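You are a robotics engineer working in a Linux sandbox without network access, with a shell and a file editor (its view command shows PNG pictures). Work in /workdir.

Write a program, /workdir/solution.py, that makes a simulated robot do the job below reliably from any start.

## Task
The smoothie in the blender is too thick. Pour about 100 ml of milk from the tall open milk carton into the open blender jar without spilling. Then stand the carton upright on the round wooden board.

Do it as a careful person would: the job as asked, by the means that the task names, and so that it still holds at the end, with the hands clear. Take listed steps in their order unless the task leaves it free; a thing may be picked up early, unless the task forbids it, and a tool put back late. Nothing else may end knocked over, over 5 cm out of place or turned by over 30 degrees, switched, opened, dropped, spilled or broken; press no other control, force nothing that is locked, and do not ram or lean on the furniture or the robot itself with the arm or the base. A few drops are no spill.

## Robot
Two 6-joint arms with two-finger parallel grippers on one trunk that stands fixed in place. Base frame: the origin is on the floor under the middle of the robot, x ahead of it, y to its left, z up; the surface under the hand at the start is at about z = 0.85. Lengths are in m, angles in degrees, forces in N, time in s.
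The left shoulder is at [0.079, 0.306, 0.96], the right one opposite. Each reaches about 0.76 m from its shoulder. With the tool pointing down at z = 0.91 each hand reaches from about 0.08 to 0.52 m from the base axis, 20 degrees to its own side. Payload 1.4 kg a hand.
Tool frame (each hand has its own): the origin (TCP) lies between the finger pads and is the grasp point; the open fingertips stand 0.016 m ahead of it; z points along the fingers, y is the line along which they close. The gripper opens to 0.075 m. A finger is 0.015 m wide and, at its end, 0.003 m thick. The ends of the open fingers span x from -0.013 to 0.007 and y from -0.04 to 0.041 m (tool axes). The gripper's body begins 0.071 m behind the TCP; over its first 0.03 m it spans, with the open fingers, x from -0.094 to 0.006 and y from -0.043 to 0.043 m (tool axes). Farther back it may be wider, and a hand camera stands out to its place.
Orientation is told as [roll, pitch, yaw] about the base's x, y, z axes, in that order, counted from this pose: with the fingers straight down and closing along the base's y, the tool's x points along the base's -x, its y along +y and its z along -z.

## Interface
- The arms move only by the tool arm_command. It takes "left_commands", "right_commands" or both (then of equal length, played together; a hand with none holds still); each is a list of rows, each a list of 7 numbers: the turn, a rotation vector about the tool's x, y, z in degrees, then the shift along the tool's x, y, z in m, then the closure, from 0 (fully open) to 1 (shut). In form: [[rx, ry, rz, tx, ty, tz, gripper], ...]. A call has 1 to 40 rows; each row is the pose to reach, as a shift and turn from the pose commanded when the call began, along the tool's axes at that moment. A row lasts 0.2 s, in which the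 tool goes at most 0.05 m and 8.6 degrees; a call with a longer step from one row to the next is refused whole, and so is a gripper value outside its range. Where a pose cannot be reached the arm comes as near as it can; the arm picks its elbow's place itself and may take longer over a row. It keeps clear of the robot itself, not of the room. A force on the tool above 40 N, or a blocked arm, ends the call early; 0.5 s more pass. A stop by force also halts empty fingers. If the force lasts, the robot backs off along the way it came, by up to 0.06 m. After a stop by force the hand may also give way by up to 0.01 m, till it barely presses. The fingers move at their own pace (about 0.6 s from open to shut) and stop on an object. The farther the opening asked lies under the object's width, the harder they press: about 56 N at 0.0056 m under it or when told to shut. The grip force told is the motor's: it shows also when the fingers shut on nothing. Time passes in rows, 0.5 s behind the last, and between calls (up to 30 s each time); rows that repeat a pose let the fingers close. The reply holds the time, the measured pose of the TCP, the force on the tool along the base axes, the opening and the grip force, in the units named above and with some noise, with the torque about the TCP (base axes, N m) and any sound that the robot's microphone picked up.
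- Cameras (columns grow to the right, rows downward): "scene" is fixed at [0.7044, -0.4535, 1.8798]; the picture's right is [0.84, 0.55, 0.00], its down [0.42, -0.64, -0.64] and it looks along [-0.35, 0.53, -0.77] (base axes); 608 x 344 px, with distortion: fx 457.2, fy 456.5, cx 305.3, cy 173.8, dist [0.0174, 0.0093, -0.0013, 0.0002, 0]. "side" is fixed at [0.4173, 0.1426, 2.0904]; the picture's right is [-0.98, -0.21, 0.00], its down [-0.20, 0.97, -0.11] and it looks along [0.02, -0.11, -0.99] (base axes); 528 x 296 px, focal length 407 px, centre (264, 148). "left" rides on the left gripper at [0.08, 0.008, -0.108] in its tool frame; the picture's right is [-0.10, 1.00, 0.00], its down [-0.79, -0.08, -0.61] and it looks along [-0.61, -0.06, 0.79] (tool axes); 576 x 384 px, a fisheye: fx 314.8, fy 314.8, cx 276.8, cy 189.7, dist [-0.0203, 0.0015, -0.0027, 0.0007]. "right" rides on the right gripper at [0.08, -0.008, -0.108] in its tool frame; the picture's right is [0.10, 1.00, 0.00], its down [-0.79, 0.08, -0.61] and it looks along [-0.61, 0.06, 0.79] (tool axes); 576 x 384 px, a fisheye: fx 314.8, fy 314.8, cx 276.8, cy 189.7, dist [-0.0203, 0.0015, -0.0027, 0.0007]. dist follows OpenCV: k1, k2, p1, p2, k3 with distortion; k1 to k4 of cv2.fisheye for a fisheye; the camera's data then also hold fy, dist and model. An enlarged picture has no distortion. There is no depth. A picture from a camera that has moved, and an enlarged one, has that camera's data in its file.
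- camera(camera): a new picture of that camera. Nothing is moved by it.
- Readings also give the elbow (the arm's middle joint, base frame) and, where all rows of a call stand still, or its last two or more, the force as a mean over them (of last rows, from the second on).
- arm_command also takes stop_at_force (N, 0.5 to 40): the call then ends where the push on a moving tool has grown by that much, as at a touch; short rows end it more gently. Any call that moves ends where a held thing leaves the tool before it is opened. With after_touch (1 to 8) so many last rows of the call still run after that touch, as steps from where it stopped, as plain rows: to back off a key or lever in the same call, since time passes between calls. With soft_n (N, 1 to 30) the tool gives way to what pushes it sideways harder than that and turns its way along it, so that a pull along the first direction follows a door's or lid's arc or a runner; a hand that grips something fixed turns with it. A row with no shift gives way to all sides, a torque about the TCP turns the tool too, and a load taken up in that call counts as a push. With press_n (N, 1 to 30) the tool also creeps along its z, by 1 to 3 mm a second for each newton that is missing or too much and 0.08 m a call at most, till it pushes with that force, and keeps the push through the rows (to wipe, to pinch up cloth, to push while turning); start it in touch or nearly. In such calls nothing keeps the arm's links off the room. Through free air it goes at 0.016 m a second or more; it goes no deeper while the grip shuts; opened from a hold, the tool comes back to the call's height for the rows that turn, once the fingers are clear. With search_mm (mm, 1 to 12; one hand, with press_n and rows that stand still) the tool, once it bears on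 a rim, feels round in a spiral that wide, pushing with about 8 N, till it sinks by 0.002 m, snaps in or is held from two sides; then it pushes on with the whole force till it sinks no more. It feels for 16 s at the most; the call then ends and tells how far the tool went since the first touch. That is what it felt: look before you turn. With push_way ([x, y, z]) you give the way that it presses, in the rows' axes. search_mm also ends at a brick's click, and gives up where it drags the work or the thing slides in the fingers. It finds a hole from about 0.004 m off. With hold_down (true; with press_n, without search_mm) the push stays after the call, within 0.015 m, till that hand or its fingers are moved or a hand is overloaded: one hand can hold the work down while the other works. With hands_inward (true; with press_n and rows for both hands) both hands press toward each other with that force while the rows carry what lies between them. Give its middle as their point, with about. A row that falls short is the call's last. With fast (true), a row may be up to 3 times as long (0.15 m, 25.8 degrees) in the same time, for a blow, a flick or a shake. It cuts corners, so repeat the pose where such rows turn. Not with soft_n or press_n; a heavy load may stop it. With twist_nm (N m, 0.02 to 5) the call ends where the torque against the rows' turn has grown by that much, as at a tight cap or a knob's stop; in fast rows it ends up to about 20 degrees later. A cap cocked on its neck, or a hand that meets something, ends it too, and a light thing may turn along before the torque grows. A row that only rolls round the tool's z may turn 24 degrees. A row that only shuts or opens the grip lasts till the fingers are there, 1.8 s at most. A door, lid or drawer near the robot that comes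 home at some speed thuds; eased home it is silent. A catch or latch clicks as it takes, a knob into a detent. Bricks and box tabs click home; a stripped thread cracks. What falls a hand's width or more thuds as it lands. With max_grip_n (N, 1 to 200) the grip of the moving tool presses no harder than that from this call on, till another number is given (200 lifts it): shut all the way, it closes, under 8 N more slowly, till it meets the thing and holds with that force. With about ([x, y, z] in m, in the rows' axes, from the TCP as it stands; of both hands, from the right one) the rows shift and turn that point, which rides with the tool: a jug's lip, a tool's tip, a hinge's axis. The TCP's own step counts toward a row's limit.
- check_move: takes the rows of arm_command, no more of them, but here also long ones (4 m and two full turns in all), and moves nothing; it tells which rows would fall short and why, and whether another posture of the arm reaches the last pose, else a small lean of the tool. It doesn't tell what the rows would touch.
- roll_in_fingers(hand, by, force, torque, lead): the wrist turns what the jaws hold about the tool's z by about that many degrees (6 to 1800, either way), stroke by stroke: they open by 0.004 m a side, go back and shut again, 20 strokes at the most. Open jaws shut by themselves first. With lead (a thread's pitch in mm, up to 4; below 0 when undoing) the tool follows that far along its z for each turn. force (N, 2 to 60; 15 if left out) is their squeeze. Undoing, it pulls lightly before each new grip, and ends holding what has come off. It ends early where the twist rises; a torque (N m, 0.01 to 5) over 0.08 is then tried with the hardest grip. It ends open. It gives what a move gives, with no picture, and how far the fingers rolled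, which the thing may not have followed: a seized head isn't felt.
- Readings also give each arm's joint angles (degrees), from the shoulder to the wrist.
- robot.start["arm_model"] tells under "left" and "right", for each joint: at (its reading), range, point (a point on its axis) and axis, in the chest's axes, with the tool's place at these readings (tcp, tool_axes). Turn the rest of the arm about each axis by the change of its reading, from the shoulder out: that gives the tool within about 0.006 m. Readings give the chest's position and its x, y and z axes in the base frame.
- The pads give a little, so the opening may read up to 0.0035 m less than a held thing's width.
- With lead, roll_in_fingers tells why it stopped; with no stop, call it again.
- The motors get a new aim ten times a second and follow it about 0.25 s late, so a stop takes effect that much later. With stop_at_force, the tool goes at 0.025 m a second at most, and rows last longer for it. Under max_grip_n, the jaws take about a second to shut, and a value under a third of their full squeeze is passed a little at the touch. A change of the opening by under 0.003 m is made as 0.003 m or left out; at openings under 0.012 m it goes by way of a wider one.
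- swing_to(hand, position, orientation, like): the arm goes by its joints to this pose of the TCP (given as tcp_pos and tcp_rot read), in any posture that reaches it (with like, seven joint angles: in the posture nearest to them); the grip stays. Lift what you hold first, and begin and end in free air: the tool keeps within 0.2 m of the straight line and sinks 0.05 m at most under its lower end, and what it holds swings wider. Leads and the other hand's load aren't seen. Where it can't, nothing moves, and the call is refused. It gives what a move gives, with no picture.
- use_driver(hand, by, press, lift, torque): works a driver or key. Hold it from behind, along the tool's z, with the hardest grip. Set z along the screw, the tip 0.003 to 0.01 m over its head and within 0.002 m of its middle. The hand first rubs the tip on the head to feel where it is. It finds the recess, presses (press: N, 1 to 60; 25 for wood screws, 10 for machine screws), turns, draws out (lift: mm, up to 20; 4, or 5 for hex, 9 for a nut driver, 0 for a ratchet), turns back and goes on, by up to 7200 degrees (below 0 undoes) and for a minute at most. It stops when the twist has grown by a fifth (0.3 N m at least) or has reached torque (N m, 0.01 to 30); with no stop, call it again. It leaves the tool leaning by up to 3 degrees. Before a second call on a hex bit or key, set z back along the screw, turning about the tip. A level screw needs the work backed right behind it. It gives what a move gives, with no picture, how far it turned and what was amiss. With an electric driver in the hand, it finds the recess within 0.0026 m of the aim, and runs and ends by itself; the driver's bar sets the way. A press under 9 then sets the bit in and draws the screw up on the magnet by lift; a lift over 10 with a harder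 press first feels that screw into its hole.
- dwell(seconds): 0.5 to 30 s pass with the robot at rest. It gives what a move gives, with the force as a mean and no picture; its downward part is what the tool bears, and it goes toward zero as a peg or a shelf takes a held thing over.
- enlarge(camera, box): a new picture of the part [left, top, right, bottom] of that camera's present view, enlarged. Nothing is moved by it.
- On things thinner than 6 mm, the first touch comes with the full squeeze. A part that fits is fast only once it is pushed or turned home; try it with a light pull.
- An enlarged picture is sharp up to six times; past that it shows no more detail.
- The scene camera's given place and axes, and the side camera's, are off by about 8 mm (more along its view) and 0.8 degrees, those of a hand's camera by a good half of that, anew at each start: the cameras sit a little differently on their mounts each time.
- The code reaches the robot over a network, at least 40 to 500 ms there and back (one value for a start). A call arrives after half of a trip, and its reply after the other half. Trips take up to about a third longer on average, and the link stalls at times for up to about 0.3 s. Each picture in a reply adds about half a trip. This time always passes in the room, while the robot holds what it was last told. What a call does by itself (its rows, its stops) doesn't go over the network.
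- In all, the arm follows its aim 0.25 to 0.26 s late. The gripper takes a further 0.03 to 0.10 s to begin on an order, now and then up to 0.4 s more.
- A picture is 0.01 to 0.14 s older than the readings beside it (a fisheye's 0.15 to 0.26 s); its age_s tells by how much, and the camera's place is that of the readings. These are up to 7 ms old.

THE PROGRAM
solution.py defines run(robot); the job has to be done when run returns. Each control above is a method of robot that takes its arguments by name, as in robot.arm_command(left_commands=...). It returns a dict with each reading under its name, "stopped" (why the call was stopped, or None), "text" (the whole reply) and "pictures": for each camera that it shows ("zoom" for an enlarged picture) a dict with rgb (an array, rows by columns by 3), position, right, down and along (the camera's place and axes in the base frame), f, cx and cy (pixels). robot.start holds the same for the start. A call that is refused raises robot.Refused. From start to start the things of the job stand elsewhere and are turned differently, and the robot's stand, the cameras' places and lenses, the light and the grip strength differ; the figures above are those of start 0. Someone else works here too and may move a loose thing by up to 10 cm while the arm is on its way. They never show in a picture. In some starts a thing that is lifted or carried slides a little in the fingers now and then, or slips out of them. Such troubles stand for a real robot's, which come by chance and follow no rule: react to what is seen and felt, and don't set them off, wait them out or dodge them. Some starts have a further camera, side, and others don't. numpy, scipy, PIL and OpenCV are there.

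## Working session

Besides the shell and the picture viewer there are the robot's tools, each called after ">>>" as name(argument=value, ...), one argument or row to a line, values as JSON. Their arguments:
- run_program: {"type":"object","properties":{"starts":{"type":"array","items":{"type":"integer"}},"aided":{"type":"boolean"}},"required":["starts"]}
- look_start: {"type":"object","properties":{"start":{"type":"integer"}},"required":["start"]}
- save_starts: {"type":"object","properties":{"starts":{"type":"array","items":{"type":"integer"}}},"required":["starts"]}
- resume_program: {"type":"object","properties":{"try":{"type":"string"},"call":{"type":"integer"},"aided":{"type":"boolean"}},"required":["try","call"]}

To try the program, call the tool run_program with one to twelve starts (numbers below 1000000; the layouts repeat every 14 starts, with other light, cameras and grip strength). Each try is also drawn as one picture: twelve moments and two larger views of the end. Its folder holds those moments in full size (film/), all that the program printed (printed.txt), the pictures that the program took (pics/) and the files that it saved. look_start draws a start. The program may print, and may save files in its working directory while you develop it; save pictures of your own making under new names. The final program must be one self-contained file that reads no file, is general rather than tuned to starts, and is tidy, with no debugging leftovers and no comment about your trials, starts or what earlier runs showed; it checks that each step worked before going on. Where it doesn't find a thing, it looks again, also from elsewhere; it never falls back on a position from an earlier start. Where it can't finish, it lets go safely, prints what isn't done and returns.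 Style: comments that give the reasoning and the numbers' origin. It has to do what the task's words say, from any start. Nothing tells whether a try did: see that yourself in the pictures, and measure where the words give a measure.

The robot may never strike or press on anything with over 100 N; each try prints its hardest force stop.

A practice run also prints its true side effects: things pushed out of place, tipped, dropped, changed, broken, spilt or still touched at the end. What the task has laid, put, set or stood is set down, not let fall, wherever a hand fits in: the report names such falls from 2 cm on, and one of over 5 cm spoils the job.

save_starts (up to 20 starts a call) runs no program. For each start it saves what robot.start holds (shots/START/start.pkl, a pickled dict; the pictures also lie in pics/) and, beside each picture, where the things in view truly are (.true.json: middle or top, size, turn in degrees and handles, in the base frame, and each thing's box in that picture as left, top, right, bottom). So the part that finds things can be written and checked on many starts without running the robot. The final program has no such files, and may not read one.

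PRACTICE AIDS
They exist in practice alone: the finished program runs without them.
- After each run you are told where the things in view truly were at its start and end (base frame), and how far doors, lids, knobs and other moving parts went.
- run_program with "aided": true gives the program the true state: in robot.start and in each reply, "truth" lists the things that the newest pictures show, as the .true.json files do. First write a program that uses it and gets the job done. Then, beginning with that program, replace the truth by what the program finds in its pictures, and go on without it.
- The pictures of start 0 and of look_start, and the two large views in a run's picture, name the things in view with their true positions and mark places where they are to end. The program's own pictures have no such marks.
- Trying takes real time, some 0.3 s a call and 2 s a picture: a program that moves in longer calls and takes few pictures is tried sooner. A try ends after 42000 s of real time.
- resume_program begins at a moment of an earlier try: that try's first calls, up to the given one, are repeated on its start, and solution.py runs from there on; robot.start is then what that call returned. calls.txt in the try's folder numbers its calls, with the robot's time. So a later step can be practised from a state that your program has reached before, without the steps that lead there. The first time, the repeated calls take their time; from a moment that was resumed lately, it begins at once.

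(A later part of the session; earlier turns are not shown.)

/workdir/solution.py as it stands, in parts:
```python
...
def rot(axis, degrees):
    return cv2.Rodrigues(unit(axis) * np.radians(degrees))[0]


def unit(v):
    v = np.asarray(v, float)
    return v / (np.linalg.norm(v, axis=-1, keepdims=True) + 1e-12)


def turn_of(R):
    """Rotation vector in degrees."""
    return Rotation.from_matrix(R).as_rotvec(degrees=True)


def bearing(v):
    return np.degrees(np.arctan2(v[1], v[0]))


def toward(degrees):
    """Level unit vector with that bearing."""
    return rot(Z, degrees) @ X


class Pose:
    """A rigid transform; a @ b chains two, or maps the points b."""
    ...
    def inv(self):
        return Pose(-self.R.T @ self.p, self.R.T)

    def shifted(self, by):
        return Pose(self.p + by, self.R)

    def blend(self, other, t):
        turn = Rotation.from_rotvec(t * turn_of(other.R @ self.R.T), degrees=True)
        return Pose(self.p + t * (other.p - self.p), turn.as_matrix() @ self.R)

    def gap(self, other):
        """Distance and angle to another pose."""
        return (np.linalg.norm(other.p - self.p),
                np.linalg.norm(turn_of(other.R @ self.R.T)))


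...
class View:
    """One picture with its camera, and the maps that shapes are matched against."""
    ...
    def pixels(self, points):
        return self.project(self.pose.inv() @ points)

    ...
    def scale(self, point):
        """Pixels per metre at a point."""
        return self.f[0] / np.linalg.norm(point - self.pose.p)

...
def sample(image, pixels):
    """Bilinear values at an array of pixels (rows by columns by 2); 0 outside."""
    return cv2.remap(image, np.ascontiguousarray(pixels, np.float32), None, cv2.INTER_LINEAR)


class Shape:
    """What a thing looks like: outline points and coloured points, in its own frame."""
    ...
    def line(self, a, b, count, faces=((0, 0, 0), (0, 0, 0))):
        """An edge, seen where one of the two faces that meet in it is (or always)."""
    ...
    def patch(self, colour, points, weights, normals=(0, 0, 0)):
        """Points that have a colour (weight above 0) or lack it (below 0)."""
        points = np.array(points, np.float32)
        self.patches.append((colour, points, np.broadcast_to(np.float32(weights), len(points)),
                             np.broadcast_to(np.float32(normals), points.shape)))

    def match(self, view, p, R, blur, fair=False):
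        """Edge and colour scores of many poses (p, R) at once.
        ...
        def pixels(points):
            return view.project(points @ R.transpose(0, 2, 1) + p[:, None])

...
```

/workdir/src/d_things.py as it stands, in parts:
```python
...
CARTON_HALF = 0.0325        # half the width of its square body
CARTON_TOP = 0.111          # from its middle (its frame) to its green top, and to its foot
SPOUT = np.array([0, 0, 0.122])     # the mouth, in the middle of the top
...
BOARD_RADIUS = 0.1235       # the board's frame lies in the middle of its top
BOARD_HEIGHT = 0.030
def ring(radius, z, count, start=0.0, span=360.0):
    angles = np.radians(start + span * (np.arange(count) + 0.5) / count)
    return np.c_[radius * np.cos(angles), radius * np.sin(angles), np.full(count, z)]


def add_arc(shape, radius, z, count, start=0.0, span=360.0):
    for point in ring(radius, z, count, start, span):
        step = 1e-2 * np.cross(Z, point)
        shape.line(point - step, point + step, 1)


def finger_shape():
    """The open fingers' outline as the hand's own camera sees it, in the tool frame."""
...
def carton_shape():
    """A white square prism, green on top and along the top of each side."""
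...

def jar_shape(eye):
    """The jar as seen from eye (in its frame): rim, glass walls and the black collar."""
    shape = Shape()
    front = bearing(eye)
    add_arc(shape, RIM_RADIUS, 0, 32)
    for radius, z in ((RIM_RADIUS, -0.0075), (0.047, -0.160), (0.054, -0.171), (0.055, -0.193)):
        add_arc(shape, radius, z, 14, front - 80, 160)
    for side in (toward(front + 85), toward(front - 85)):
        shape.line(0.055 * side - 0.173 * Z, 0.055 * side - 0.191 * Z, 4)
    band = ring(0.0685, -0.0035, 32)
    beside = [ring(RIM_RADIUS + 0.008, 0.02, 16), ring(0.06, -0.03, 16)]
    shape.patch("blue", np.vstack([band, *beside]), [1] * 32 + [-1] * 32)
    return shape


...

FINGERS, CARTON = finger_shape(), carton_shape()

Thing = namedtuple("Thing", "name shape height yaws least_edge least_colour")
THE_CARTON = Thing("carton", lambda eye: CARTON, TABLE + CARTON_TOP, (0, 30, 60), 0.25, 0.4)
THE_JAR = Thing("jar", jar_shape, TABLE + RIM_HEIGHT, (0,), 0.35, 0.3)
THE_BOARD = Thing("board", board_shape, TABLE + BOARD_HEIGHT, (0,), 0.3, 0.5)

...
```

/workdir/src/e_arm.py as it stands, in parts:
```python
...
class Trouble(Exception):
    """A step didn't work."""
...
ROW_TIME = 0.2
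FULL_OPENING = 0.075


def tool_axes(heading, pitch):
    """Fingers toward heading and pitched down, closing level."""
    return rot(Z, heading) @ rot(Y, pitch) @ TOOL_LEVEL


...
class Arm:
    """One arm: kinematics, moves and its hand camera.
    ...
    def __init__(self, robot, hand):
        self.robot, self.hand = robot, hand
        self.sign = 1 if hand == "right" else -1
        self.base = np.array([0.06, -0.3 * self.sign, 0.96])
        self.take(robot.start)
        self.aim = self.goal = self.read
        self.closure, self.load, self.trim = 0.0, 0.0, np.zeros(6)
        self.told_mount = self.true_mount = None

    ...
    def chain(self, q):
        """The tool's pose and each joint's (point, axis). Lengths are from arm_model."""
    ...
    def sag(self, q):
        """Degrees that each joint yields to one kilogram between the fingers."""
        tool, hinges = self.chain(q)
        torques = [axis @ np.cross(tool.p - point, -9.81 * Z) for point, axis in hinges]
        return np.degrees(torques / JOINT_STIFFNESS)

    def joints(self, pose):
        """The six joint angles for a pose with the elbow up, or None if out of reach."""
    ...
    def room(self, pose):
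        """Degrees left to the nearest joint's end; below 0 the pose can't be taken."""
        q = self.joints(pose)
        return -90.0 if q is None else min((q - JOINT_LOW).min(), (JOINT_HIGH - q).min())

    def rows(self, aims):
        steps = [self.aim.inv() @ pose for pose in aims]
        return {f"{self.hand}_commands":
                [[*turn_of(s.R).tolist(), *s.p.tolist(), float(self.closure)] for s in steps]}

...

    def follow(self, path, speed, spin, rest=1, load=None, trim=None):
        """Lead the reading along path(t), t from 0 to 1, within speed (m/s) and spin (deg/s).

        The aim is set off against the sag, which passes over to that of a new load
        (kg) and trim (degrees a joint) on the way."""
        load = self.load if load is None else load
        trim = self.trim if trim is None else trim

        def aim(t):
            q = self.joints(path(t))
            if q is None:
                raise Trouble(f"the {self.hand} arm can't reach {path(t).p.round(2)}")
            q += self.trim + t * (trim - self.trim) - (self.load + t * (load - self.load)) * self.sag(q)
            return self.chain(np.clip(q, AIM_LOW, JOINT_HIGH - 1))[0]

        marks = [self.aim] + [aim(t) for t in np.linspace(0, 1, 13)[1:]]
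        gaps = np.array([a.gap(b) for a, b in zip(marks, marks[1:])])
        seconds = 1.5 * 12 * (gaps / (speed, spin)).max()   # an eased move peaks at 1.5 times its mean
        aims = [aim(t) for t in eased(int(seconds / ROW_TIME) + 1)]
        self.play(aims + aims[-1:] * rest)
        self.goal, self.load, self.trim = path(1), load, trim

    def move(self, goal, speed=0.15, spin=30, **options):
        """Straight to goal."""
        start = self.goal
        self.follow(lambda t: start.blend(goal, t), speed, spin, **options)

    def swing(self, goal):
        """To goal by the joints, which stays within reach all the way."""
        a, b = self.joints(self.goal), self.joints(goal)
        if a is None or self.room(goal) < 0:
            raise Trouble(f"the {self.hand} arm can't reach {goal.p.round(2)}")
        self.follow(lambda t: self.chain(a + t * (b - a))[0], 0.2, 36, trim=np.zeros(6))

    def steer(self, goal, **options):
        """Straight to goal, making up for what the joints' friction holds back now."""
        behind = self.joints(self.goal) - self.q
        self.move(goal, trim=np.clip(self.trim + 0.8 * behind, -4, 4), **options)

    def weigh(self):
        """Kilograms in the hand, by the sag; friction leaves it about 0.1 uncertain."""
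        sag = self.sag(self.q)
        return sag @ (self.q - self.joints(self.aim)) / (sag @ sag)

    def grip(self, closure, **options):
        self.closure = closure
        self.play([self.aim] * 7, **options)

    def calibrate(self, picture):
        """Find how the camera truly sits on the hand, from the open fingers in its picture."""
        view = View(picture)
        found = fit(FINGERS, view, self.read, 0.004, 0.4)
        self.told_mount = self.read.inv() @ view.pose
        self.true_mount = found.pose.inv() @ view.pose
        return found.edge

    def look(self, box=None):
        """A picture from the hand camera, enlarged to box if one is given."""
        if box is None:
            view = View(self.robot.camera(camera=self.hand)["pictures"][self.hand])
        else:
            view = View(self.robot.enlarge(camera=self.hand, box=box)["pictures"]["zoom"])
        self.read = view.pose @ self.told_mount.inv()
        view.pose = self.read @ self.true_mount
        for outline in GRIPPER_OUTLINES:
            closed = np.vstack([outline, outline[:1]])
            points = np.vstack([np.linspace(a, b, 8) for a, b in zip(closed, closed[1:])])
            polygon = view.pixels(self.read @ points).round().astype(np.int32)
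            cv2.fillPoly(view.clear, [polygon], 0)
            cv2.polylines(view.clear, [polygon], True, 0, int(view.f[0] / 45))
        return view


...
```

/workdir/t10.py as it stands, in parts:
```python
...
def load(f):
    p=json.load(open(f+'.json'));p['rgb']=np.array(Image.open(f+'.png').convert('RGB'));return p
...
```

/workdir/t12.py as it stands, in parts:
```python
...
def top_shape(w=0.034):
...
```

```bash
cd /workdir && export OMP_NUM_THREADS=1; python3 - <<'E'
import re
s=open('src/d_things.py').read()
s=s.replace('''def jar_shape(eye):''','''def top_shape():
    """The carton's upper end alone: the spout, its flange and the bevelled green top."""
    w, h = 0.0305, CARTON_TOP
    shape = Shape()
    add_arc(shape, 0.011, SPOUT[2], 16)
    add_arc(shape, 0.0155, h + 0.002, 16)
    spots = [(point, -1) for point in ring(0.011, h + 0.003, 8)]
    for normal in (X, Y, -X, -Y):
        side = np.cross(Z, normal)
        shape.line(w * (normal + side) + h * Z, w * (normal - side) + h * Z, 16)
        corner = CARTON_HALF * (normal + side)
        shape.line(corner + 0.04 * Z, corner + (h - 0.02) * Z, 8, (normal, side))
        spots += [(out * normal + k * side + h * Z, weight) for out, k, weight in (
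            (0.021, 0, 1), (0.029, -0.024, 1), (0.029, 0.024, 1), (0.04, -0.03, -1), (0.04, 0.03, -1))]
    shape.patch("green", *zip(*spots))
    return shape


def jar_shape(eye):''')
s=s.replace("FINGERS, CARTON = finger_shape(), carton_shape()","FINGERS, CARTON, TOP = finger_shape(), carton_shape(), top_shape()")
s=s.replace("(0, 30, 60), 0.25, 0.4)","(0, 30, 60), 0.15, 0.48)").replace("(0,), 0.35, 0.3)","(0,), 0.35, 0.38)").replace("(0,), 0.3, 0.5)","(0,), 0.28, 0.42)")
open('src/d_things.py','w').write(s)
s=open('src/e_arm.py').read()
s=s.replace('''                self.aim = self.goal = self.read
                raise''','''                self.settle()
                raise''')
s=s.replace('''    def follow(self''','''    def settle(self):
        """After a call has ended early, work the aim out from where the arm comes to rest."""
        self.take(self.robot.dwell(seconds=1))
        if not self.holding():
            self.load = 0.0
        self.goal, self.trim = self.read, np.zeros(6)
        self.aim = self.chain(self.q - self.load * self.sag(self.q))[0]

    def holding(self):
        return self.closure > 0 and self.width > 0.05

    def free(self, pose):
        """Whether the hand can go there without meeting the robot itself."""
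        return (self.room(pose) > 0
                and "every row is in reach" in self.robot.check_move(**self.rows([pose])))

    def follow(self''')
s=s.replace('''    def swing(self, goal):''','''    def swing(self, goal, speed=0.2):''').replace("[0], 0.2, 36, trim","[0], speed, 36, trim")
s=s.replace("FULL_OPENING = 0.075\n","")
open('src/e_arm.py','w').write(s)
E
cat > src/f_gauge.py <<'E'
# ---------------------------------------------------------------- measuring the milk

# The jar's printed scale: how far under the rim the marks for 250 to 1250 ml lie.
JAR_VOLUME = np.polynomial.Polynomial.fit([-0.123, -0.0895, -0.062, -0.038, -0.0175],
                                          [250, 500, 750, 1000, 1250], 2)
JAR_INSIDE = ([-0.16, -0.1065, -0.01], [0.043, 0.048, 0.065])      # heights and radii


def kept_at(tilt):
    """Millilitres that the carton can keep at a tilt: its volume below the spout's lip."""
    across, along = np.mgrid[-1:1:100j, -1:1:200j] * np.reshape([CARTON_HALF, CARTON_TOP], (2, 1, 1))
    sin, cos = np.sin(np.radians(tilt)), np.cos(np.radians(tilt))
    below = along * cos - across * sin < SPOUT[2] * cos - 0.01 * sin
    return 8e6 * CARTON_HALF ** 2 * CARTON_TOP * below.mean()


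TILTS = np.arange(104, 39, -1.0)
KEPT = [kept_at(tilt) for tilt in TILTS]


def tilt_to_keep(millilitres):
    return float(np.interp(millilitres, KEPT, TILTS))


def box_around(view, point, radius):
    centre, half = view.pixels(point), radius * view.scale(point)
    return np.clip([centre - half, centre + half], 0, view.size).astype(int).ravel().tolist()


def sight_jar(arm, guess, box=None, shift=0.025, turn=3):
    """The jar's pose in the frame of that arm's readings, by its hand camera."""
    view = arm.look(box)
    found = fit(jar_shape(view.pose.p - guess.p), view, guess, shift, (turn, turn, 0), draws=12000)
    if found.edge < THE_JAR.least_edge or found.colour < THE_JAR.least_colour:
        raise Trouble(f"the {arm.hand} camera doesn't see the jar where it was")
    return found.pose


class Gauge:
    """The free hand's camera, trained on the jar from the side opposite the carton."""

    def __init__(self, arm, place):
        # From 0.25 m the jar and the spout over it just fit between the fingers, and
        # the hand stays higher than the jug and the glasses.
        post = Pose(0.25 * toward(130) - 0.03 * Z, tool_axes(-50, 29))
        self.arm = arm
        arm.swing(place @ post)
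        jar = sight_jar(arm, place)
        arm.swing(jar @ post)
        self.box = [130, 0, 430, 300]
        self.jar = sight_jar(arm, jar, self.box, 0.005, 1)
        self.look()

    def look(self):
        self.view = self.arm.look(self.box)
        shape = jar_shape(self.view.pose.p - self.jar.p)
        if shape.match(self.view, self.jar.p[None], self.jar.R[None], 0)[1] < 0.3:
            raise Trouble("the jar has moved")

    def volume(self):
        """Millilitres in the jar in the last picture.

        The jar's near wall is unrolled into a strip. The smoothie's side is even, so
        the lowest row in which most columns change is the edge of its surface."""
        front = bearing(self.jar.inv() @ self.view.pose.p)
        heights = np.arange(-0.150, -0.03, 0.00025)
        wall = [ring(np.interp(z, *JAR_INSIDE), z, 100, front - 50, 100) for z in heights]
        strip = sample(np.sqrt(self.view.rgb) * 16, self.view.pixels(self.jar @ wall))
        strip = cv2.GaussianBlur(strip, (0, 0), 2, sigmaY=1.5)
        change = np.median(np.linalg.norm(np.gradient(strip, axis=0), axis=2), axis=1)
        edges = np.flatnonzero(change > 0.6 + 2.5 * np.median(change[:80]))
        if not len(edges):
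            raise Trouble("the level in the jar can't be seen")
        return JAR_VOLUME(heights[edges[0]])

    def spout_miss(self, meant):
        """How far the spout lies from where the pose meant (jar frame) would put it.

        Only the part across the line of sight is told; one camera can't judge the rest."""
        guess = self.jar @ meant
        found = fit(TOP, self.view, guess, 0.012, 2.5, colour_weight=0.5)
        if found.edge < 0.3 or found.colour < 0.25:
            raise Trouble("the spout isn't in sight by the jar")
        ray = unit(found.pose @ SPOUT - self.view.pose.p)
        to_guess = guess @ SPOUT - self.view.pose.p
        return self.jar.R.T @ (ray * (ray @ to_guess) - to_guess)


E
rm src/f_job.py; cat > src/g_job.py <<'E'
# ---------------------------------------------------------------- the job

WANTED = 100            # ml
GRASP_PITCH = 12        # degrees; keeps the hand camera, which hangs below, off the table
GRIP_FORCE = 30         # N; holds a full carton without denting it
BETWEEN_FINGERS = [150, 0, 410, 310]    # that part of the hand camera's picture

# The spout's way to the jar, by the carton's tilt. The carton's underside and the lower
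# finger keep 3 cm from the rim. From 60 degrees on the spout is over the jar's middle,
# as slow milk creeps back along the carton before it drips. The carton is also spun a
# little about its own axis, which keeps the wrist's joints off their ends.
WAY_TILT = (0, 30, 42, 50, 60, 75, 90, 105)
WAY_BACK = (0.19, 0.12, 0.075, 0.04, 0.018, 0.008, 0.008, 0.008)
WAY_UP = (0.11, 0.10, 0.095, 0.095, 0.095, 0.078, 0.062, 0.05)
WAY_SPIN = (0, -5, -10, -10, -10, -10, -10, -10)


def upright(pose, height):
    return Pose([*pose.p[:2], height], rot(Z, bearing(pose.R[:, 0])))


class Job:
    """The right hand works the carton; the left one only carries a camera."""

    def __init__(self, robot):
        self.robot = robot
        self.arm, self.eye = Arm(robot, "right"), Arm(robot, "left")
        self.room_cameras = [name for name in ("scene", "side") if name in robot.start["pictures"]]
        self.held = None            # the carton's pose in the tool frame
        self.picked_at = None       # the tool's pose when it took the carton
        self.wrist_error = None     # degrees of pitch and roll that the readings miss
        self.jar = None             # in the frame of the right arm's readings
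        self.tilt = None            # while the carton is on its way by the jar
        self.first_volume = None
        self.poured = 0.0
        self.pour_done = False

    # ---- finding

    def spot(self, thing, view):
        for found in candidates(thing, view):
            if found.edge >= thing.least_edge and found.colour >= thing.least_colour:
                return upright(found.pose, thing.height)
        return None

    def room_views(self):
        for name in self.room_cameras:
            yield View(self.robot.camera(camera=name)["pictures"][name])

    def all_views(self):
        """The room's cameras, then the left hand's from several places, then again."""
        yield from self.room_views()
        for heading, pitch in ((-15, 65), (-40, 50)):
            self.park(self.eye, heading, pitch)
            view = self.eye.look()
            self.park(self.eye)
            yield view
        yield from self.room_views()

    def find(self, thing):
        for view in self.all_views():
            place = self.spot(thing, view)
            if place is not None:
                return place
        raise Trouble(f"no camera shows the {thing.name} standing within reach")

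    # ---- free moves

    def rise(self, arm, carton):
        """Up from the table, edging away from the carton if it stands close by."""
        start = arm.goal.p
        goal = np.r_[start[:2], 1.13]
        if carton is not None and abs(goal[1] - carton.p[1]) < 0.15:
            goal[1] = carton.p[1] + 0.15 * np.sign(goal[1] - carton.p[1])
        for point in ([*goal[:2], (start[2] + goal[2]) / 2], goal):
            # The fingers point as far down as the wrist allows, so the hand stays slim.
            poses = (Pose(point, tool_axes(bearing(goal - arm.base), pitch)) for pitch in range(90, 0, -1))
            arm.swing(next(pose for pose in poses if arm.room(pose) > 1.5))

    def park(self, arm, heading=None, pitch=55):
        """Folded over the shoulder, short of the table and out of the cameras' way."""
        if heading is None:
            heading = 10 if arm is self.arm else 30
        arm.swing(Pose(arm.base + 0.18 * toward(heading) + 0.19 * Z, tool_axes(heading, pitch)))

    def prepare(self):
        pictures = self.robot.start["pictures"]
        carton = self.spot(THE_CARTON, View(pictures["scene"]))
        for arm in (self.arm, self.eye):
            arm.calibrate(pictures[arm.hand])
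            self.rise(arm, carton)
            self.park(arm)

    # ---- taking the carton

    def sight_carton(self, guess, box, shift, turn, draws=4000):
        found = fit(CARTON, self.arm.look(box), guess, shift, turn, draws=draws)
        if found.edge < 0.35:
            raise Trouble("the carton isn't where it was")
        return found.pose

    def stand_off(self, carton, back, up, pitch):
        """A tool pose in the carton's frame, nearer to it if the shoulder is in the way."""
        stand = Pose((-back, 0, up), tool_axes(0, pitch))
        while stand.p[0] < -0.06 and not self.arm.free(carton @ stand.shifted(-0.01 * X)):
            stand = stand.shifted(0.01 * X)
        return stand

    def pick_up(self):
        """Take the carton at half its height, across the sides that face the arm best."""
        arm = self.arm
        carton = self.find(THE_CARTON)
        quarters = round((bearing(carton.p - arm.base) - bearing(carton.R[:, 0])) / 90)
        carton = carton @ Pose(R=rot(Z, 90 * quarters))
        arm.swing(carton @ self.stand_off(carton, 0.165, 0.065, 42))
        carton = self.sight_carton(carton, None, 0.02, 3.5, draws=12000)
        arm.steer(carton @ self.stand_off(carton, 0.09, 0.03, 22), speed=0.1)
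        carton = self.sight_carton(carton, BETWEEN_FINGERS, 0.004, (1, 1, 0.7))
        # The open fingers clear the carton by 4.5 mm a side, so they are centred anew at
        # each step. Its ends are out of sight from here on: height and yaw are kept.
        for back in (0.065, 0.03, 0):
            stand = self.stand_off(carton, back, 0, GRASP_PITCH)
            for _ in range(4):
                arm.steer(carton @ stand, speed=0.1 if back > 0.05 else 0.05)
                carton = self.sight_carton(carton, BETWEEN_FINGERS, (0.004, 0.004, 0), (1, 1, 0))
                tool = carton.inv() @ arm.read
                askew = np.abs(turn_of(tool.R @ stand.R.T)[[0, 2]]).max()
                if abs(tool.p[1]) < 0.0015 and askew < 1.5:
                    break
        self.held = arm.read.inv() @ carton
        self.picked_at = arm.read
        # The carton stands plumb, so its seeming lean is the wrist's error.
        axes = [toward(arm.q[0] + 90), arm.read.R[:, 2]]
        lean = np.cross(axes, carton.R[:, 2]).T[:2]
        self.wrist_error = np.degrees(np.linalg.solve(lean, -carton.R[:2, 2]))
        arm.grip(1.0, max_grip_n=GRIP_FORCE)
        self.check_hold()
        arm.move(arm.goal.shifted(0.03 * Z), 0.06, load=0.7)
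        arm.move(arm.goal.shifted(0.03 * Z), 0.06, load=arm.weigh())
        self.check_hold()

    def check_hold(self):
        """See how the carton sits in the fingers now; it may have slid."""
        arm = self.arm
        if abs(arm.width - 2 * CARTON_HALF) > 0.007:
            raise Trouble("the carton isn't squarely between the fingers")
        carton = self.sight_carton(arm.read @ self.held, BETWEEN_FINGERS, (0.004, 0.002, 0), (0.5, 2, 0))
        self.held = arm.read.inv() @ carton

    # ---- pouring

    def pour_frame(self, jar):
        """At the rim, with x the way the carton tips: across the arm, so the wrist rolls."""
        return Pose(R=rot(Z, bearing(jar.p - self.arm.base) + 72))

    def carton_at(self, tilt):
        """The carton's pose in the jar's frame at that point of its way."""
        back, up, spin = (np.interp(tilt, WAY_TILT, way) for way in (WAY_BACK, WAY_UP, WAY_SPIN))
        R = rot(Y, tilt) @ rot(Z, spin - 90)
        return self.pour_frame(self.jar) @ Pose((-back, 0, up) - R @ SPOUT, R)

    def beside(self, jar):
        """The tool's pose from which its camera sees the whole jar past the carton."""
        return jar @ self.pour_frame(jar) @ Pose((-0.19, 0.14, -0.10), rot(Z, -90)) @ self.held.inv()

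    def tip(self, tilt, speed=0.1, spin=25, rest=1, steered=False):
        """Along the spout's way to a new tilt."""
        arm, first = self.arm, self.tilt

        def tool(t):
            return self.jar @ self.carton_at(first + t * (tilt - first)) @ self.held.inv()

        off = tool(0).inv() @ arm.goal      # left by a correction of the jar's place
        arm.follow(lambda t: tool(t) @ off.blend(Pose(), t), speed, spin, rest,
                   trim=arm.new_trim() if steered else None)
        self.tilt = tilt

    def leave_jar(self):
        if self.tilt is not None:
            self.tip(0)
            self.arm.move(self.beside(self.jar))
            self.tilt = None

    def line_up(self, gauge):
        """Shift the carton till the gauge's camera sees the spout where it belongs."""
        for _ in range(4):
            gauge.look()
            miss = gauge.spout_miss(self.carton_at(self.tilt))
            if np.linalg.norm(miss) < 0.009:
                return
            self.jar = self.jar.shifted(-miss)
            self.tip(self.tilt)
        raise Trouble("the spout won't come over the jar")

    def let_flow(self, gauge, keep):
        """Tip on till the jar has nearly enough, then back. Returns the last keep.

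        The tilt goes by keep, the millilitres that the carton would keep in the end:
        a degree frees 4 ml from a full carton, but 30 ml from a half-full one."""
        history = []
        while keep > KEPT[0]:
            self.tip(tilt_to_keep(keep), rest=0)
            gauge.look()
            self.poured = gauge.volume() - self.first_volume
            history.append((self.arm.time, self.poured))
            (then, before), (now, _) = history[-3:][0], history[-1]
            flow = max(0, self.poured - before) / max(now - then, 1)
            if self.poured + 1.5 * flow >= WANTED:
                break
            keep -= np.clip(30 - 2 * flow, 0, 25)
        self.tip(max(self.tilt - 10, 40), spin=40)
        self.arm.take(self.robot.dwell(seconds=2))
        gauge.look()
        self.poured = gauge.volume() - self.first_volume
        return keep

    def pour(self):
        arm = self.arm
        place = self.find(THE_JAR)
        arm.swing(self.beside(place), speed=0.12)
        milk = 1000 * arm.weigh()
        gauge = Gauge(self.eye, place)
        if self.first_volume is None:
            self.first_volume = gauge.volume()
        self.check_hold()
        self.jar, self.tilt = sight_jar(arm, place), 0
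        self.tip(0)
        self.tip(42, steered=True)
        self.line_up(gauge)
        keep = min(milk + 80, KEPT[-1])
        self.tip(tilt_to_keep(keep + 40))
        self.line_up(gauge)
        for _ in range(3):
            keep = self.let_flow(gauge, keep) + 30
            if self.poured > 0.88 * WANTED:
                break
        self.pour_done = True
        self.leave_jar()

    # ---- putting it down

    def standing(self, point):
        """The tool's pose that holds the carton plumb at point, with the wrist straight."""
        heading = bearing(point - self.arm.base)
        pitch, roll = self.wrist_error
        R = rot(Z, heading) @ rot(Y, -pitch) @ self.held.R.T @ rot(Z, -roll)
        return Pose(point - R @ self.held.p, R)

    def set_down(self):
        """Lower the carton till it stops following, hand its weight over and let go."""
        arm = self.arm
        heights = [arm.read.p[2]]
        for step in range(20):
            arm.move(arm.goal.shifted(-0.008 * Z), speed=0.04)
            heights.append(arm.read.p[2])
            # The first 15 mm go into reversing the joints' friction.
            if step >= 3 and heights[-3] - heights[-1] < 0.005:
                break
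        else:
            raise Trouble("the carton meets nothing to stand on")
        arm.move(Pose(arm.read.p, arm.goal.R), speed=0.06, load=0.0, trim=np.zeros(6))
        if arm.weigh() > 0.2:
            raise Trouble("the carton still hangs in the hand")
        self.let_go()

    def let_go(self):
        """Open, draw straight back till the fingers are clear, and park."""
        arm = self.arm
        arm.grip(0.0)
        frame = Pose(arm.goal.p, rot(Z, bearing(arm.goal.R[:, 2])))
        arm.move(arm.goal.shifted(frame.R @ (-0.06, 0, 0.005)), speed=0.05)
        arm.move(frame @ self.stand_off(frame, 0.15, 0.08, 42))
        self.park(arm)

    def place_on_board(self):
        arm = self.arm
        self.park(self.eye)
        board = self.find(THE_BOARD)
        hover = (CARTON_TOP + 0.045) * Z
        # Drawn in to 0.4 m, the carton passes between the blender and the trunk.
        near = arm.base + 0.4 * toward(bearing(board.p - arm.base))
        arm.swing(self.standing(np.r_[near[:2], board.p[2] + 0.02] + hover), speed=0.15)
        for _ in range(3):
            self.check_hold()
            arm.move(self.standing(board.p + hover), speed=0.12)
            before, board = board, self.find(THE_BOARD)
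            if before.gap(board)[0] < 0.04:
                return self.set_down()
        raise Trouble("the board doesn't stay in one place")

    def check_end(self):
        carton = self.find(THE_CARTON._replace(height=THE_CARTON.height + BOARD_HEIGHT))
        board = self.find(THE_BOARD)
        if np.linalg.norm((carton.p - board.p)[:2]) > BOARD_RADIUS - 1.42 * CARTON_HALF:
            raise Trouble("the carton doesn't stand wholly on the board")

    def work(self):
        if not self.arm.holding():
            self.pick_up()
        if not self.pour_done:
            self.pour()
        self.place_on_board()
        self.check_end()


def run(robot):
    job = Job(robot)
    try:
        job.prepare()
        job.work()
    except Trouble as trouble:
        print("Trouble:", trouble)
    print(f"Poured about {job.poured:.0f} ml.")
E
python3 - <<'E'
s=open('/workdir/src/e_arm.py').read()
old=s[s.index('    def steer('):s.index('    def weigh(')]
s=s.replace(old,'''    def new_trim(self):
        """The trim that makes up for most of what the joints' friction holds back now."""
        return np.clip(self.trim + 0.8 * (self.joints(self.goal) - self.q), -4, 4)

    def steer(self, goal, speed):
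        self.move(goal, speed, trim=self.new_trim())

''')
open('/workdir/src/e_arm.py','w').write(s)
E
cat > dbg.py <<'E'


# ==== development hooks
import pickle,sys,traceback
np.set_printoptions(precision=3,suppress=True,linewidth=170)
REC=[];GA=[];NOW=[0];TRUE={}
_fit=fit
def fit(shape,view,guess,*a,**k):
    f=_fit(shape,view,guess,*a,**k)
    tag=sys._getframe(1).f_code.co_name
    if tag=='candidates':return f
    d=guess.inv()@f.pose
    print('FIT',len(REC),tag,'e%.2f c%.2f'%(f.edge,f.colour),(d.p*1e3).round(1),turn_of(d.R).round(1))
    im=view.rgb.astype(np.uint8).copy();im[view.clear==0]//=2
    eye=f.pose.inv()@view.pose.p
    seen=(((eye-shape.points)*shape.faces).sum(2)>=0).any(0)
    for u,v in view.pixels(f.pose@shape.points[seen]):
        if abs(u)+abs(v)<1e4: cv2.circle(im,(int(u*16),int(v*16)),12,(255,0,0),-1,cv2.LINE_AA,4)
    cv2.imwrite('d%03d_%s.jpg'%(len(REC),tag),im[...,::-1]);REC.append(tag)
    return f
_cand=candidates
def candidates(thing,view,*a):
    r=_cand(thing,view,*a);print('CAND',thing.name,view.size,' | '.join('%s e%.2f c%.2f'%(f.pose.p[:2],f.edge,f.colour) for f in r));return r
_take=Arm.take
def take(self,r):
    _take(self,r);NOW[0]=r['time_s']
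    for t in r.get('truth') or []:TRUE[t['name']]=t
    if hasattr(self,'aim'):
        c=TRUE.get('milk carton');j=self.joints(self.aim)
        print('      t',r['time_s'],self.hand,self.read.p,'q',self.q,'F',self.force,'w',self.width,r.get('stopped') or '',*[(k,r[k]) for k in r if 'sound' in k or 'hear' in k],*(('TRUE',c['centre'],c['tilt']) if c else ()))
Arm.take=take
def traced(cls,name):
    f=getattr(cls,name)
    def g(self,*a,**k):
        if cls is Job:print('>',name,*[round(x,1) for x in a if isinstance(x,(int,float))])
        r=f(self,*a,**k)
        if cls is not Job:print('=',name,np.round(r,4),'t',NOW[0])
        elif name=='pick_up':print('= wrist',self.wrist_error)
        elif name=='check_hold':print('= held',self.held.inv().p*1e3,turn_of(self.held.inv().R@tool_axes(0,GRASP_PITCH).T))
        return r
    setattr(cls,name,g)
for n in 'pick_up check_hold pour tip line_up let_flow leave_jar place_on_board set_down let_go check_end'.split():traced(Job,n)
traced(Gauge,'volume');traced(Gauge,'spout_miss');traced(Arm,'weigh')
_gl=Gauge.look
def gl(self):
    try:_gl(self)
    finally:
        v=self.view;GA.append(dict(t=NOW[0],p=v.pose.p,R=v.pose.R,f=v.f,c=v.centre,png=cv2.imencode('.png',v.rgb.astype(np.uint8))[1],jp=self.jar.p,jR=self.jar.R))
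Gauge.look=gl
_run=run
def run(robot):
    try:_run(robot)
    except Exception:print('CRASH',traceback.format_exc())
    pickle.dump(GA,open('rec.pkl','wb'))
    print('\n'*2500)
E
cat src/*.py dbg.py > solution.py; python3 -c "
import solution as s,numpy as np
print(np.c_[s.TILTS,s.KEPT][::4].round().T)
import pickle
class R: start=pickle.load(open('shots/0/start.pkl','rb'))
j=s.Job(R);j.held=s.Pose(R=s.tool_axes(0,12)).inv();j.wrist_error=(0,0)
for p in ((.637,-.03),(.637,.07),(.687,-.08),(.66,.09)):
    j.jar=s.Pose((*p,1.162))
    print(p,[round(j.arm.room(j.jar@j.carton_at(t)@j.held.inv())) for t in (0,30,42,50,60,75,90,104)],[ (lambda q:None if q is None else round(q[2]))(j.arm.joints(j.jar@j.carton_at(t)@j.held.inv())) for t in (0,30,42,50,60,75,90,104)],j.arm.room(j.beside(j.jar)))
for h,p in ((-15,65),(-40,50),(30,55)):print(j.eye.room(s.Pose(j.eye.base+.18*s.toward(h)+.19*s.Z,s.tool_axes(h,p))))
"
```

```text
[[104. 100.  96.  92.  88.  84.  80.  76.  72.  68.  64.  60.  56.  52.  48.  44.  40.]
 [ 53.  80. 144. 265. 387. 509. 633. 730. 785. 820. 844. 863. 877. 889. 898. 906. 913.]]
(0.637, -0.03) [67, 69, 59, 55, 54, 41, 25, 10] [69, 71, 73, 70, 68, 72, 75, 76] 50.61555180722574
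(0.637, 0.07) [45, 47, 48, 43, 40, 41, 25, 10] [47, 49, 50, 45, 42, 48, 53, 54] 60.76079883237051
(0.687, -0.08) [56, 58, 59, 55, 54, 41, 25, 10] [58, 60, 61, 58, 56, 60, 64, 65] 56.17465460709697
(0.66, 0.09) [-90, -90, -90, -90, -90, -90, 23, 10] [None, None, None, None, None, None, 25, 29] 67.9064015356808
-7.405139346678581
6.810831294552628
2.024821295638276
```

```bash
cd /workdir && export OMP_NUM_THREADS=1; python3 - <<'E'
s=open('src/g_job.py').read()
s=s.replace('''        for heading, pitch in ((-15, 65), (-40, 50)):
            self.park(self.eye, heading, pitch)''','''        for heading, pitch, height in ((-15, 66, 0.13), (-40, 50, 0.19)):
            self.park(self.eye, heading, pitch, height)''')
s=s.replace("heading=None, pitch=55):","heading=None, pitch=55, height=0.19):").replace("+ 0.19 * Z, tool_axes(heading, pitch)))","+ height * Z, tool_axes(heading, pitch)))")
s=s.replace('''        return self.pour_frame(self.jar) @ Pose((-back, 0, up) - R @ SPOUT, R)''','''        return self.pour_frame(self.jar) @ Pose((-back, self.short, up) - R @ SPOUT, R)''')
s=s.replace('''        self.tilt = None            # while''','''        self.short = 0.0            # how far the spout stays short of the jar's middle
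        self.tilt = None            # while''')
s=s.replace('''        self.jar, self.tilt = sight_jar(arm, place), 0
''','''        self.jar, self.tilt = sight_jar(arm, place), 0
        # The arm can put the spout 0.70 m out; 3 cm of that are kept for corrections.
        self.short = np.clip(np.linalg.norm((self.jar.p - arm.base)[:2]) - 0.67, 0, 0.03)
''')
open('src/g_job.py','w').write(s)
E
cat src/*.py dbg.py > solution.py; python3 -c "
import solution as s,pickle
class R: start=pickle.load(open('shots/0/start.pkl','rb'))
j=s.Job(R)
print(j.eye.room(s.Pose(j.eye.base+.18*s.toward(-15)+.13*s.Z,s.tool_axes(-15,66))))"
```

```text
4.887549147936497
```

>>> run_program(
  starts=[0,4,8,9],
  aided=true,
)

```text
start 0: the program ran to its end; ended at 146 s after 116 calls; force stops 0; side effects: none; picture: runs/008_start0/film.png
truly, at the start (base frame, m): milk carton middle [0.37, -0.18, 0.966], turned 84.0 degrees; blender jar middle [0.637, 0.07, 1.068], turned -90.0 degrees; round wooden board middle [0.376, 0.189, 0.865], turned -84.0 degrees; tall glass middle [0.59, 0.48, 0.918], turned -90.0 degrees; plastic milk jug middle [0.611, 0.355, 0.925], turned 120.0 degrees; blender cord middle [0.648, -0.482, 0.863]; spoon middle [0.62, 0.58, 0.859], turned 4.0 degrees; tall glass middle [0.71, 0.45, 0.918], turned -90.0 degrees; blender speed dial middle [0.567, 0.021, 0.89], turned to 0.0 degrees (shut 0.0, open 100.0); tall glass middle [0.78, 0.355, 0.918], turned -90.0 degrees; microwave door middle [0.801, -0.331, 0.984], turned to 0.0 degrees (shut 0.0, open 100.0); kitchen scale tare button middle [0.577, 0.781, 0.869], slid to -0.0 (shut 0.0, open 0.002); blender base middle [0.638, 0.069, 0.919], turned -90.0 degrees
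truly, at the end (base frame, m): milk carton middle [0.374, 0.204, 0.996], turned 148.0 degrees; blender jar middle [0.638, 0.072, 1.068], turned -91.0 degrees; round wooden board middle [0.376, 0.189, 0.865], turned -84.0 degrees
truly, parts that move: blender speed dial turns from 0 (shut) to 100 (open) degrees: 0 at the start, 0 to 0 on the way, 0 at the end; microwave door turns from 0 (shut) to 100 (open) degrees: 0 at the start, 0 to 0 on the way, 0 at the end; kitchen scale tare button slides from 0 (shut) to 2 (open) mm: -0 at the start, -0 to -0 on the way, -0 at the end; microwave power dial turns from 0 (shut) to 180 (open) degrees: 180 at the start, 180 to 180 on the way, 180 at the end; microwave timer dial turns from 0 (shut) to 300 (open) degrees: 0 at the start, 0 to 0 on the way, 0 at the end; pulse button slides from 0 (shut) to 3 (open) mm: -0 at the start, -0 to -0 on the way, -0 at the end; food processor dial turns from 0 (shut) to 60 (open) degrees: 0 at the start, 0 to 0 on the way, 0 at the end; microwave turntable turns from 0 (shut) to 90 (open) degrees: 0 at the start, 0 to 0 on the way, 0 at the end

start 4: the program ran to its end; ended at 46 s after 36 calls; force stops 0; side effects: milk carton is still touched; picture: runs/008_start4/film.png
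truly, at the start (base frame, m): milk carton middle [0.369, -0.202, 0.966], turned 4.0 degrees; blender jar middle [0.637, 0.02, 1.068], turned -90.0 degrees; round wooden board middle [0.41, 0.2, 0.865], turned -90.0 degrees; tall glass middle [0.59, 0.43, 0.918], turned -90.0 degrees; plastic milk jug middle [0.611, 0.305, 0.925], turned 120.0 degrees; top drawer middle [0.508, 0.6, 0.728], slid to 0.0 (shut 0.0, open 0.475); spoon middle [0.62, 0.53, 0.859], turned 4.0 degrees; blender speed dial middle [0.567, -0.029, 0.89], turned to 0.0 degrees (shut 0.0, open 100.0); tall glass middle [0.71, 0.4, 0.918], turned -90.0 degrees; blender cord middle [0.648, -0.532, 0.863]; second drawer middle [0.508, 0.6, 0.596], slid to 0.0 (shut 0.0, open 0.475); kitchen scale tare button middle [0.577, 0.731, 0.869], slid to -0.0 (shut 0.0, open 0.002); blender base middle [0.638, 0.019, 0.919], turned -90.0 degrees; tall glass middle [0.78, 0.305, 0.918], turned -90.0 degrees; right cupboard door middle [0.309, -0.299, 0.481], turned to 0.0 degrees (shut 0.0, open 108.0); microwave door middle [0.801, -0.381, 0.984], turned to 0.0 degrees (shut 0.0, open 100.0)
truly, at the end (base frame, m): milk carton middle [0.53, -0.186, 1.056], turned 11.0 degrees; blender jar middle [0.637, 0.02, 1.068], turned -90.0 degrees; round wooden board middle [0.41, 0.2, 0.865], turned -90.0 degrees; blender speed dial middle [0.567, -0.029, 0.89], turned to 0.0 degrees (shut 0.0, open 100.0); plastic milk jug middle [0.611, 0.305, 0.925], turned 120.0 degrees; blender base middle [0.638, 0.019, 0.919], turned -90.0 degrees; tall glass middle [0.59, 0.43, 0.918], turned -90.0 degrees; microwave door middle [0.801, -0.381, 0.984], turned to 0.0 degrees (shut 0.0, open 100.0); tall glass middle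 [0.71, 0.4, 0.918], turned -90.0 degrees; lid middle [0.82, -0.02, 0.855], turned -90.0 degrees; tall glass middle [0.78, 0.305, 0.918], turned -90.0 degrees; blender cord middle [0.648, -0.532, 0.863]
truly, parts that move: top drawer slides from 0 (shut) to 475 (open) mm: 0 at the start, 0 to 0 on the way, 0 at the end; blender speed dial turns from 0 (shut) to 100 (open) degrees: 0 at the start, 0 to 0 on the way, 0 at the end; second drawer slides from 0 (shut) to 475 (open) mm: 0 at the start, 0 to 0 on the way, 0 at the end; kitchen scale tare button slides from 0 (shut) to 2 (open) mm: -0 at the start, -0 to -0 on the way, -0 at the end; right cupboard door turns from 0 (shut) to 108 (open) degrees: 0 at the start, 0 to 0 on the way, 0 at the end; microwave door turns from 0 (shut) to 100 (open) degrees: 0 at the start, 0 to 0 on the way, 0 at the end

start 8: the program ran to its end; ended at 48 s after 38 calls; force stops 0; side effects: milk carton is still touched; picture: runs/008_start8/film.png
truly, at the start (base frame, m): milk carton middle [0.424, -0.218, 0.966], turned -112.0 degrees; blender jar middle [0.687, -0.08, 1.068], turned -90.0 degrees; round wooden board middle [0.432, 0.184, 0.865], turned 178.0 degrees; blender speed dial middle [0.617, -0.129, 0.89], turned to 0.0 degrees (shut 0.0, open 100.0); blender base middle [0.688, -0.081, 0.919], turned -90.0 degrees; tall glass middle [0.64, 0.33, 0.918], turned -90.0 degrees; top drawer middle [0.558, 0.5, 0.728], slid to 0.0 (shut 0.0, open 0.475); plastic milk jug middle [0.661, 0.205, 0.925], turned 120.0 degrees; blender cord middle [0.698, -0.632, 0.863]; microwave door middle [0.851, -0.481, 0.984], turned to 0.0 degrees (shut 0.0, open 100.0); lid middle [0.87, -0.12, 0.855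], turned -90.0 degrees; spoon middle [0.67, 0.43, 0.859], turned 4.0 degrees; second drawer middle [0.558, 0.5, 0.596], slid to 0.0 (shut 0.0, open 0.475); right cupboard door middle [0.359, -0.399, 0.481], turned to 0.0 degrees (shut 0.0, open 108.0)
truly, at the end (base frame, m): milk carton middle [0.552, -0.275, 0.997], turned -90.0 degrees; blender jar middle [0.687, -0.08, 1.068], turned -90.0 degrees; round wooden board middle [0.432, 0.184, 0.865], turned 178.0 degrees; blender speed dial middle [0.617, -0.129, 0.89], turned to 0.0 degrees (shut 0.0, open 100.0); plastic milk jug middle [0.661, 0.205, 0.925], turned 120.0 degrees; blender base middle [0.688, -0.081, 0.919], turned -90.0 degrees; tall glass middle [0.64, 0.33, 0.918], turned -90.0 degrees; microwave door middle [0.851, -0.481, 0.984], turned to 0.0 degrees (shut 0.0, open 100.0); tall glass middle [0.76, 0.3, 0.918], turned -90.0 degrees; tall glass middle [0.83, 0.205, 0.918], turned -90.0 degrees; lid middle [0.87, -0.12, 0.855], turned -90.0 degrees; blender cord middle [0.698, -0.632, 0.863]; spoon middle [0.67, 0.43, 0.859], turned 4.0 degrees
truly, parts that move: blender speed dial turns from 0 (shut) to 100 (open) degrees: 0 at the start, 0 to 0 on the way, 0 at the end; top drawer slides from 0 (shut) to 475 (open) mm: 0 at the start, 0 to 0 on the way, 0 at the end; microwave door turns from 0 (shut) to 100 (open) degrees: 0 at the start, 0 to 0 on the way, 0 at the end; second drawer slides from 0 (shut) to 475 (open) mm: 0 at the start, 0 to 0 on the way, 0 at the end; right cupboard door turns from 0 (shut) to 108 (open) degrees: 0 at the start, 0 to 0 on the way, 0 at the end; microwave power dial turns from 0 (shut) to 180 (open) degrees: 180 at the start, 180 to 180 on the way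, 180 at the end

start 9: the program ran to its end; ended at 54 s after 38 calls; force stops 0; side effects: milk carton is still touched; picture: runs/008_start9/film.png
truly, at the start (base frame, m): milk carton middle [0.455, -0.159, 0.966], turned 57.0 degrees; blender jar middle [0.687, -0.08, 1.068], turned -90.0 degrees; round wooden board middle [0.421, 0.049, 0.865], turned 176.0 degrees; tall glass middle [0.64, 0.33, 0.918], turned -90.0 degrees; blender speed dial middle [0.617, -0.129, 0.89], turned to 0.0 degrees (shut 0.0, open 100.0); plastic milk jug middle [0.661, 0.205, 0.925], turned 120.0 degrees; top drawer middle [0.558, 0.5, 0.728], slid to 0.0 (shut 0.0, open 0.475); spoon middle [0.67, 0.43, 0.859], turned 4.0 degrees; blender base middle [0.688, -0.081, 0.919], turned -90.0 degrees; tall glass middle [0.76, 0.3, 0.918], turned -90.0 degrees; second drawer middle [0.558, 0.5, 0.596], slid to 0.0 (shut 0.0, open 0.475); kitchen scale tare button middle [0.627, 0.631, 0.869], slid to -0.0 (shut 0.0, open 0.002); right cupboard door middle [0.359, -0.399, 0.481], turned to 0.0 degrees (shut 0.0, open 108.0); tall glass middle [0.83, 0.205, 0.918], turned -90.0 degrees; blender cord middle [0.698, -0.632, 0.863]
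truly, at the end (base frame, m): milk carton middle [0.529, -0.278, 0.982], turned 2.0 degrees; blender jar middle [0.687, -0.08, 1.068], turned -90.0 degrees; round wooden board middle [0.421, 0.049, 0.865], turned 176.0 degrees; blender speed dial middle [0.617, -0.129, 0.89], turned to 0.0 degrees (shut 0.0, open 100.0); plastic milk jug middle [0.661, 0.205, 0.925], turned 120.0 degrees; blender base middle [0.688, -0.081, 0.919], turned -90.0 degrees; tall glass middle [0.64, 0.33, 0.918], turned -90.0 degrees; microwave door middle [0.851, -0.481, 0.984], turned to 0.0 degrees (shut 0.0, open 100.0); tall glass middle [0.76, 0.3, 0.918], turned -90.0 degrees; tall glass middle [0.83, 0.205, 0.918], turned -90.0 degrees; lid middle [0.87, -0.12, 0.855], turned -90.0 degrees; blender cord middle [0.698, -0.632, 0.863]
truly, parts that move: blender speed dial turns from 0 (shut) to 100 (open) degrees: 0 at the start, 0 to 0 on the way, 0 at the end; top drawer slides from 0 (shut) to 475 (open) mm: 0 at the start, 0 to 0 on the way, 0 at the end; second drawer slides from 0 (shut) to 475 (open) mm: 0 at the start, 0 to 0 on the way, 0 at the end; kitchen scale tare button slides from 0 (shut) to 2 (open) mm: -0 at the start, -0 to -0 on the way, -0 at the end; right cupboard door turns from 0 (shut) to 108 (open) degrees: 0 at the start, 0 to 0 on the way, 0 at the end; microwave door turns from 0 (shut) to 100 (open) degrees: 0 at the start, 0 to 0 on the way, 0 at the end
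```

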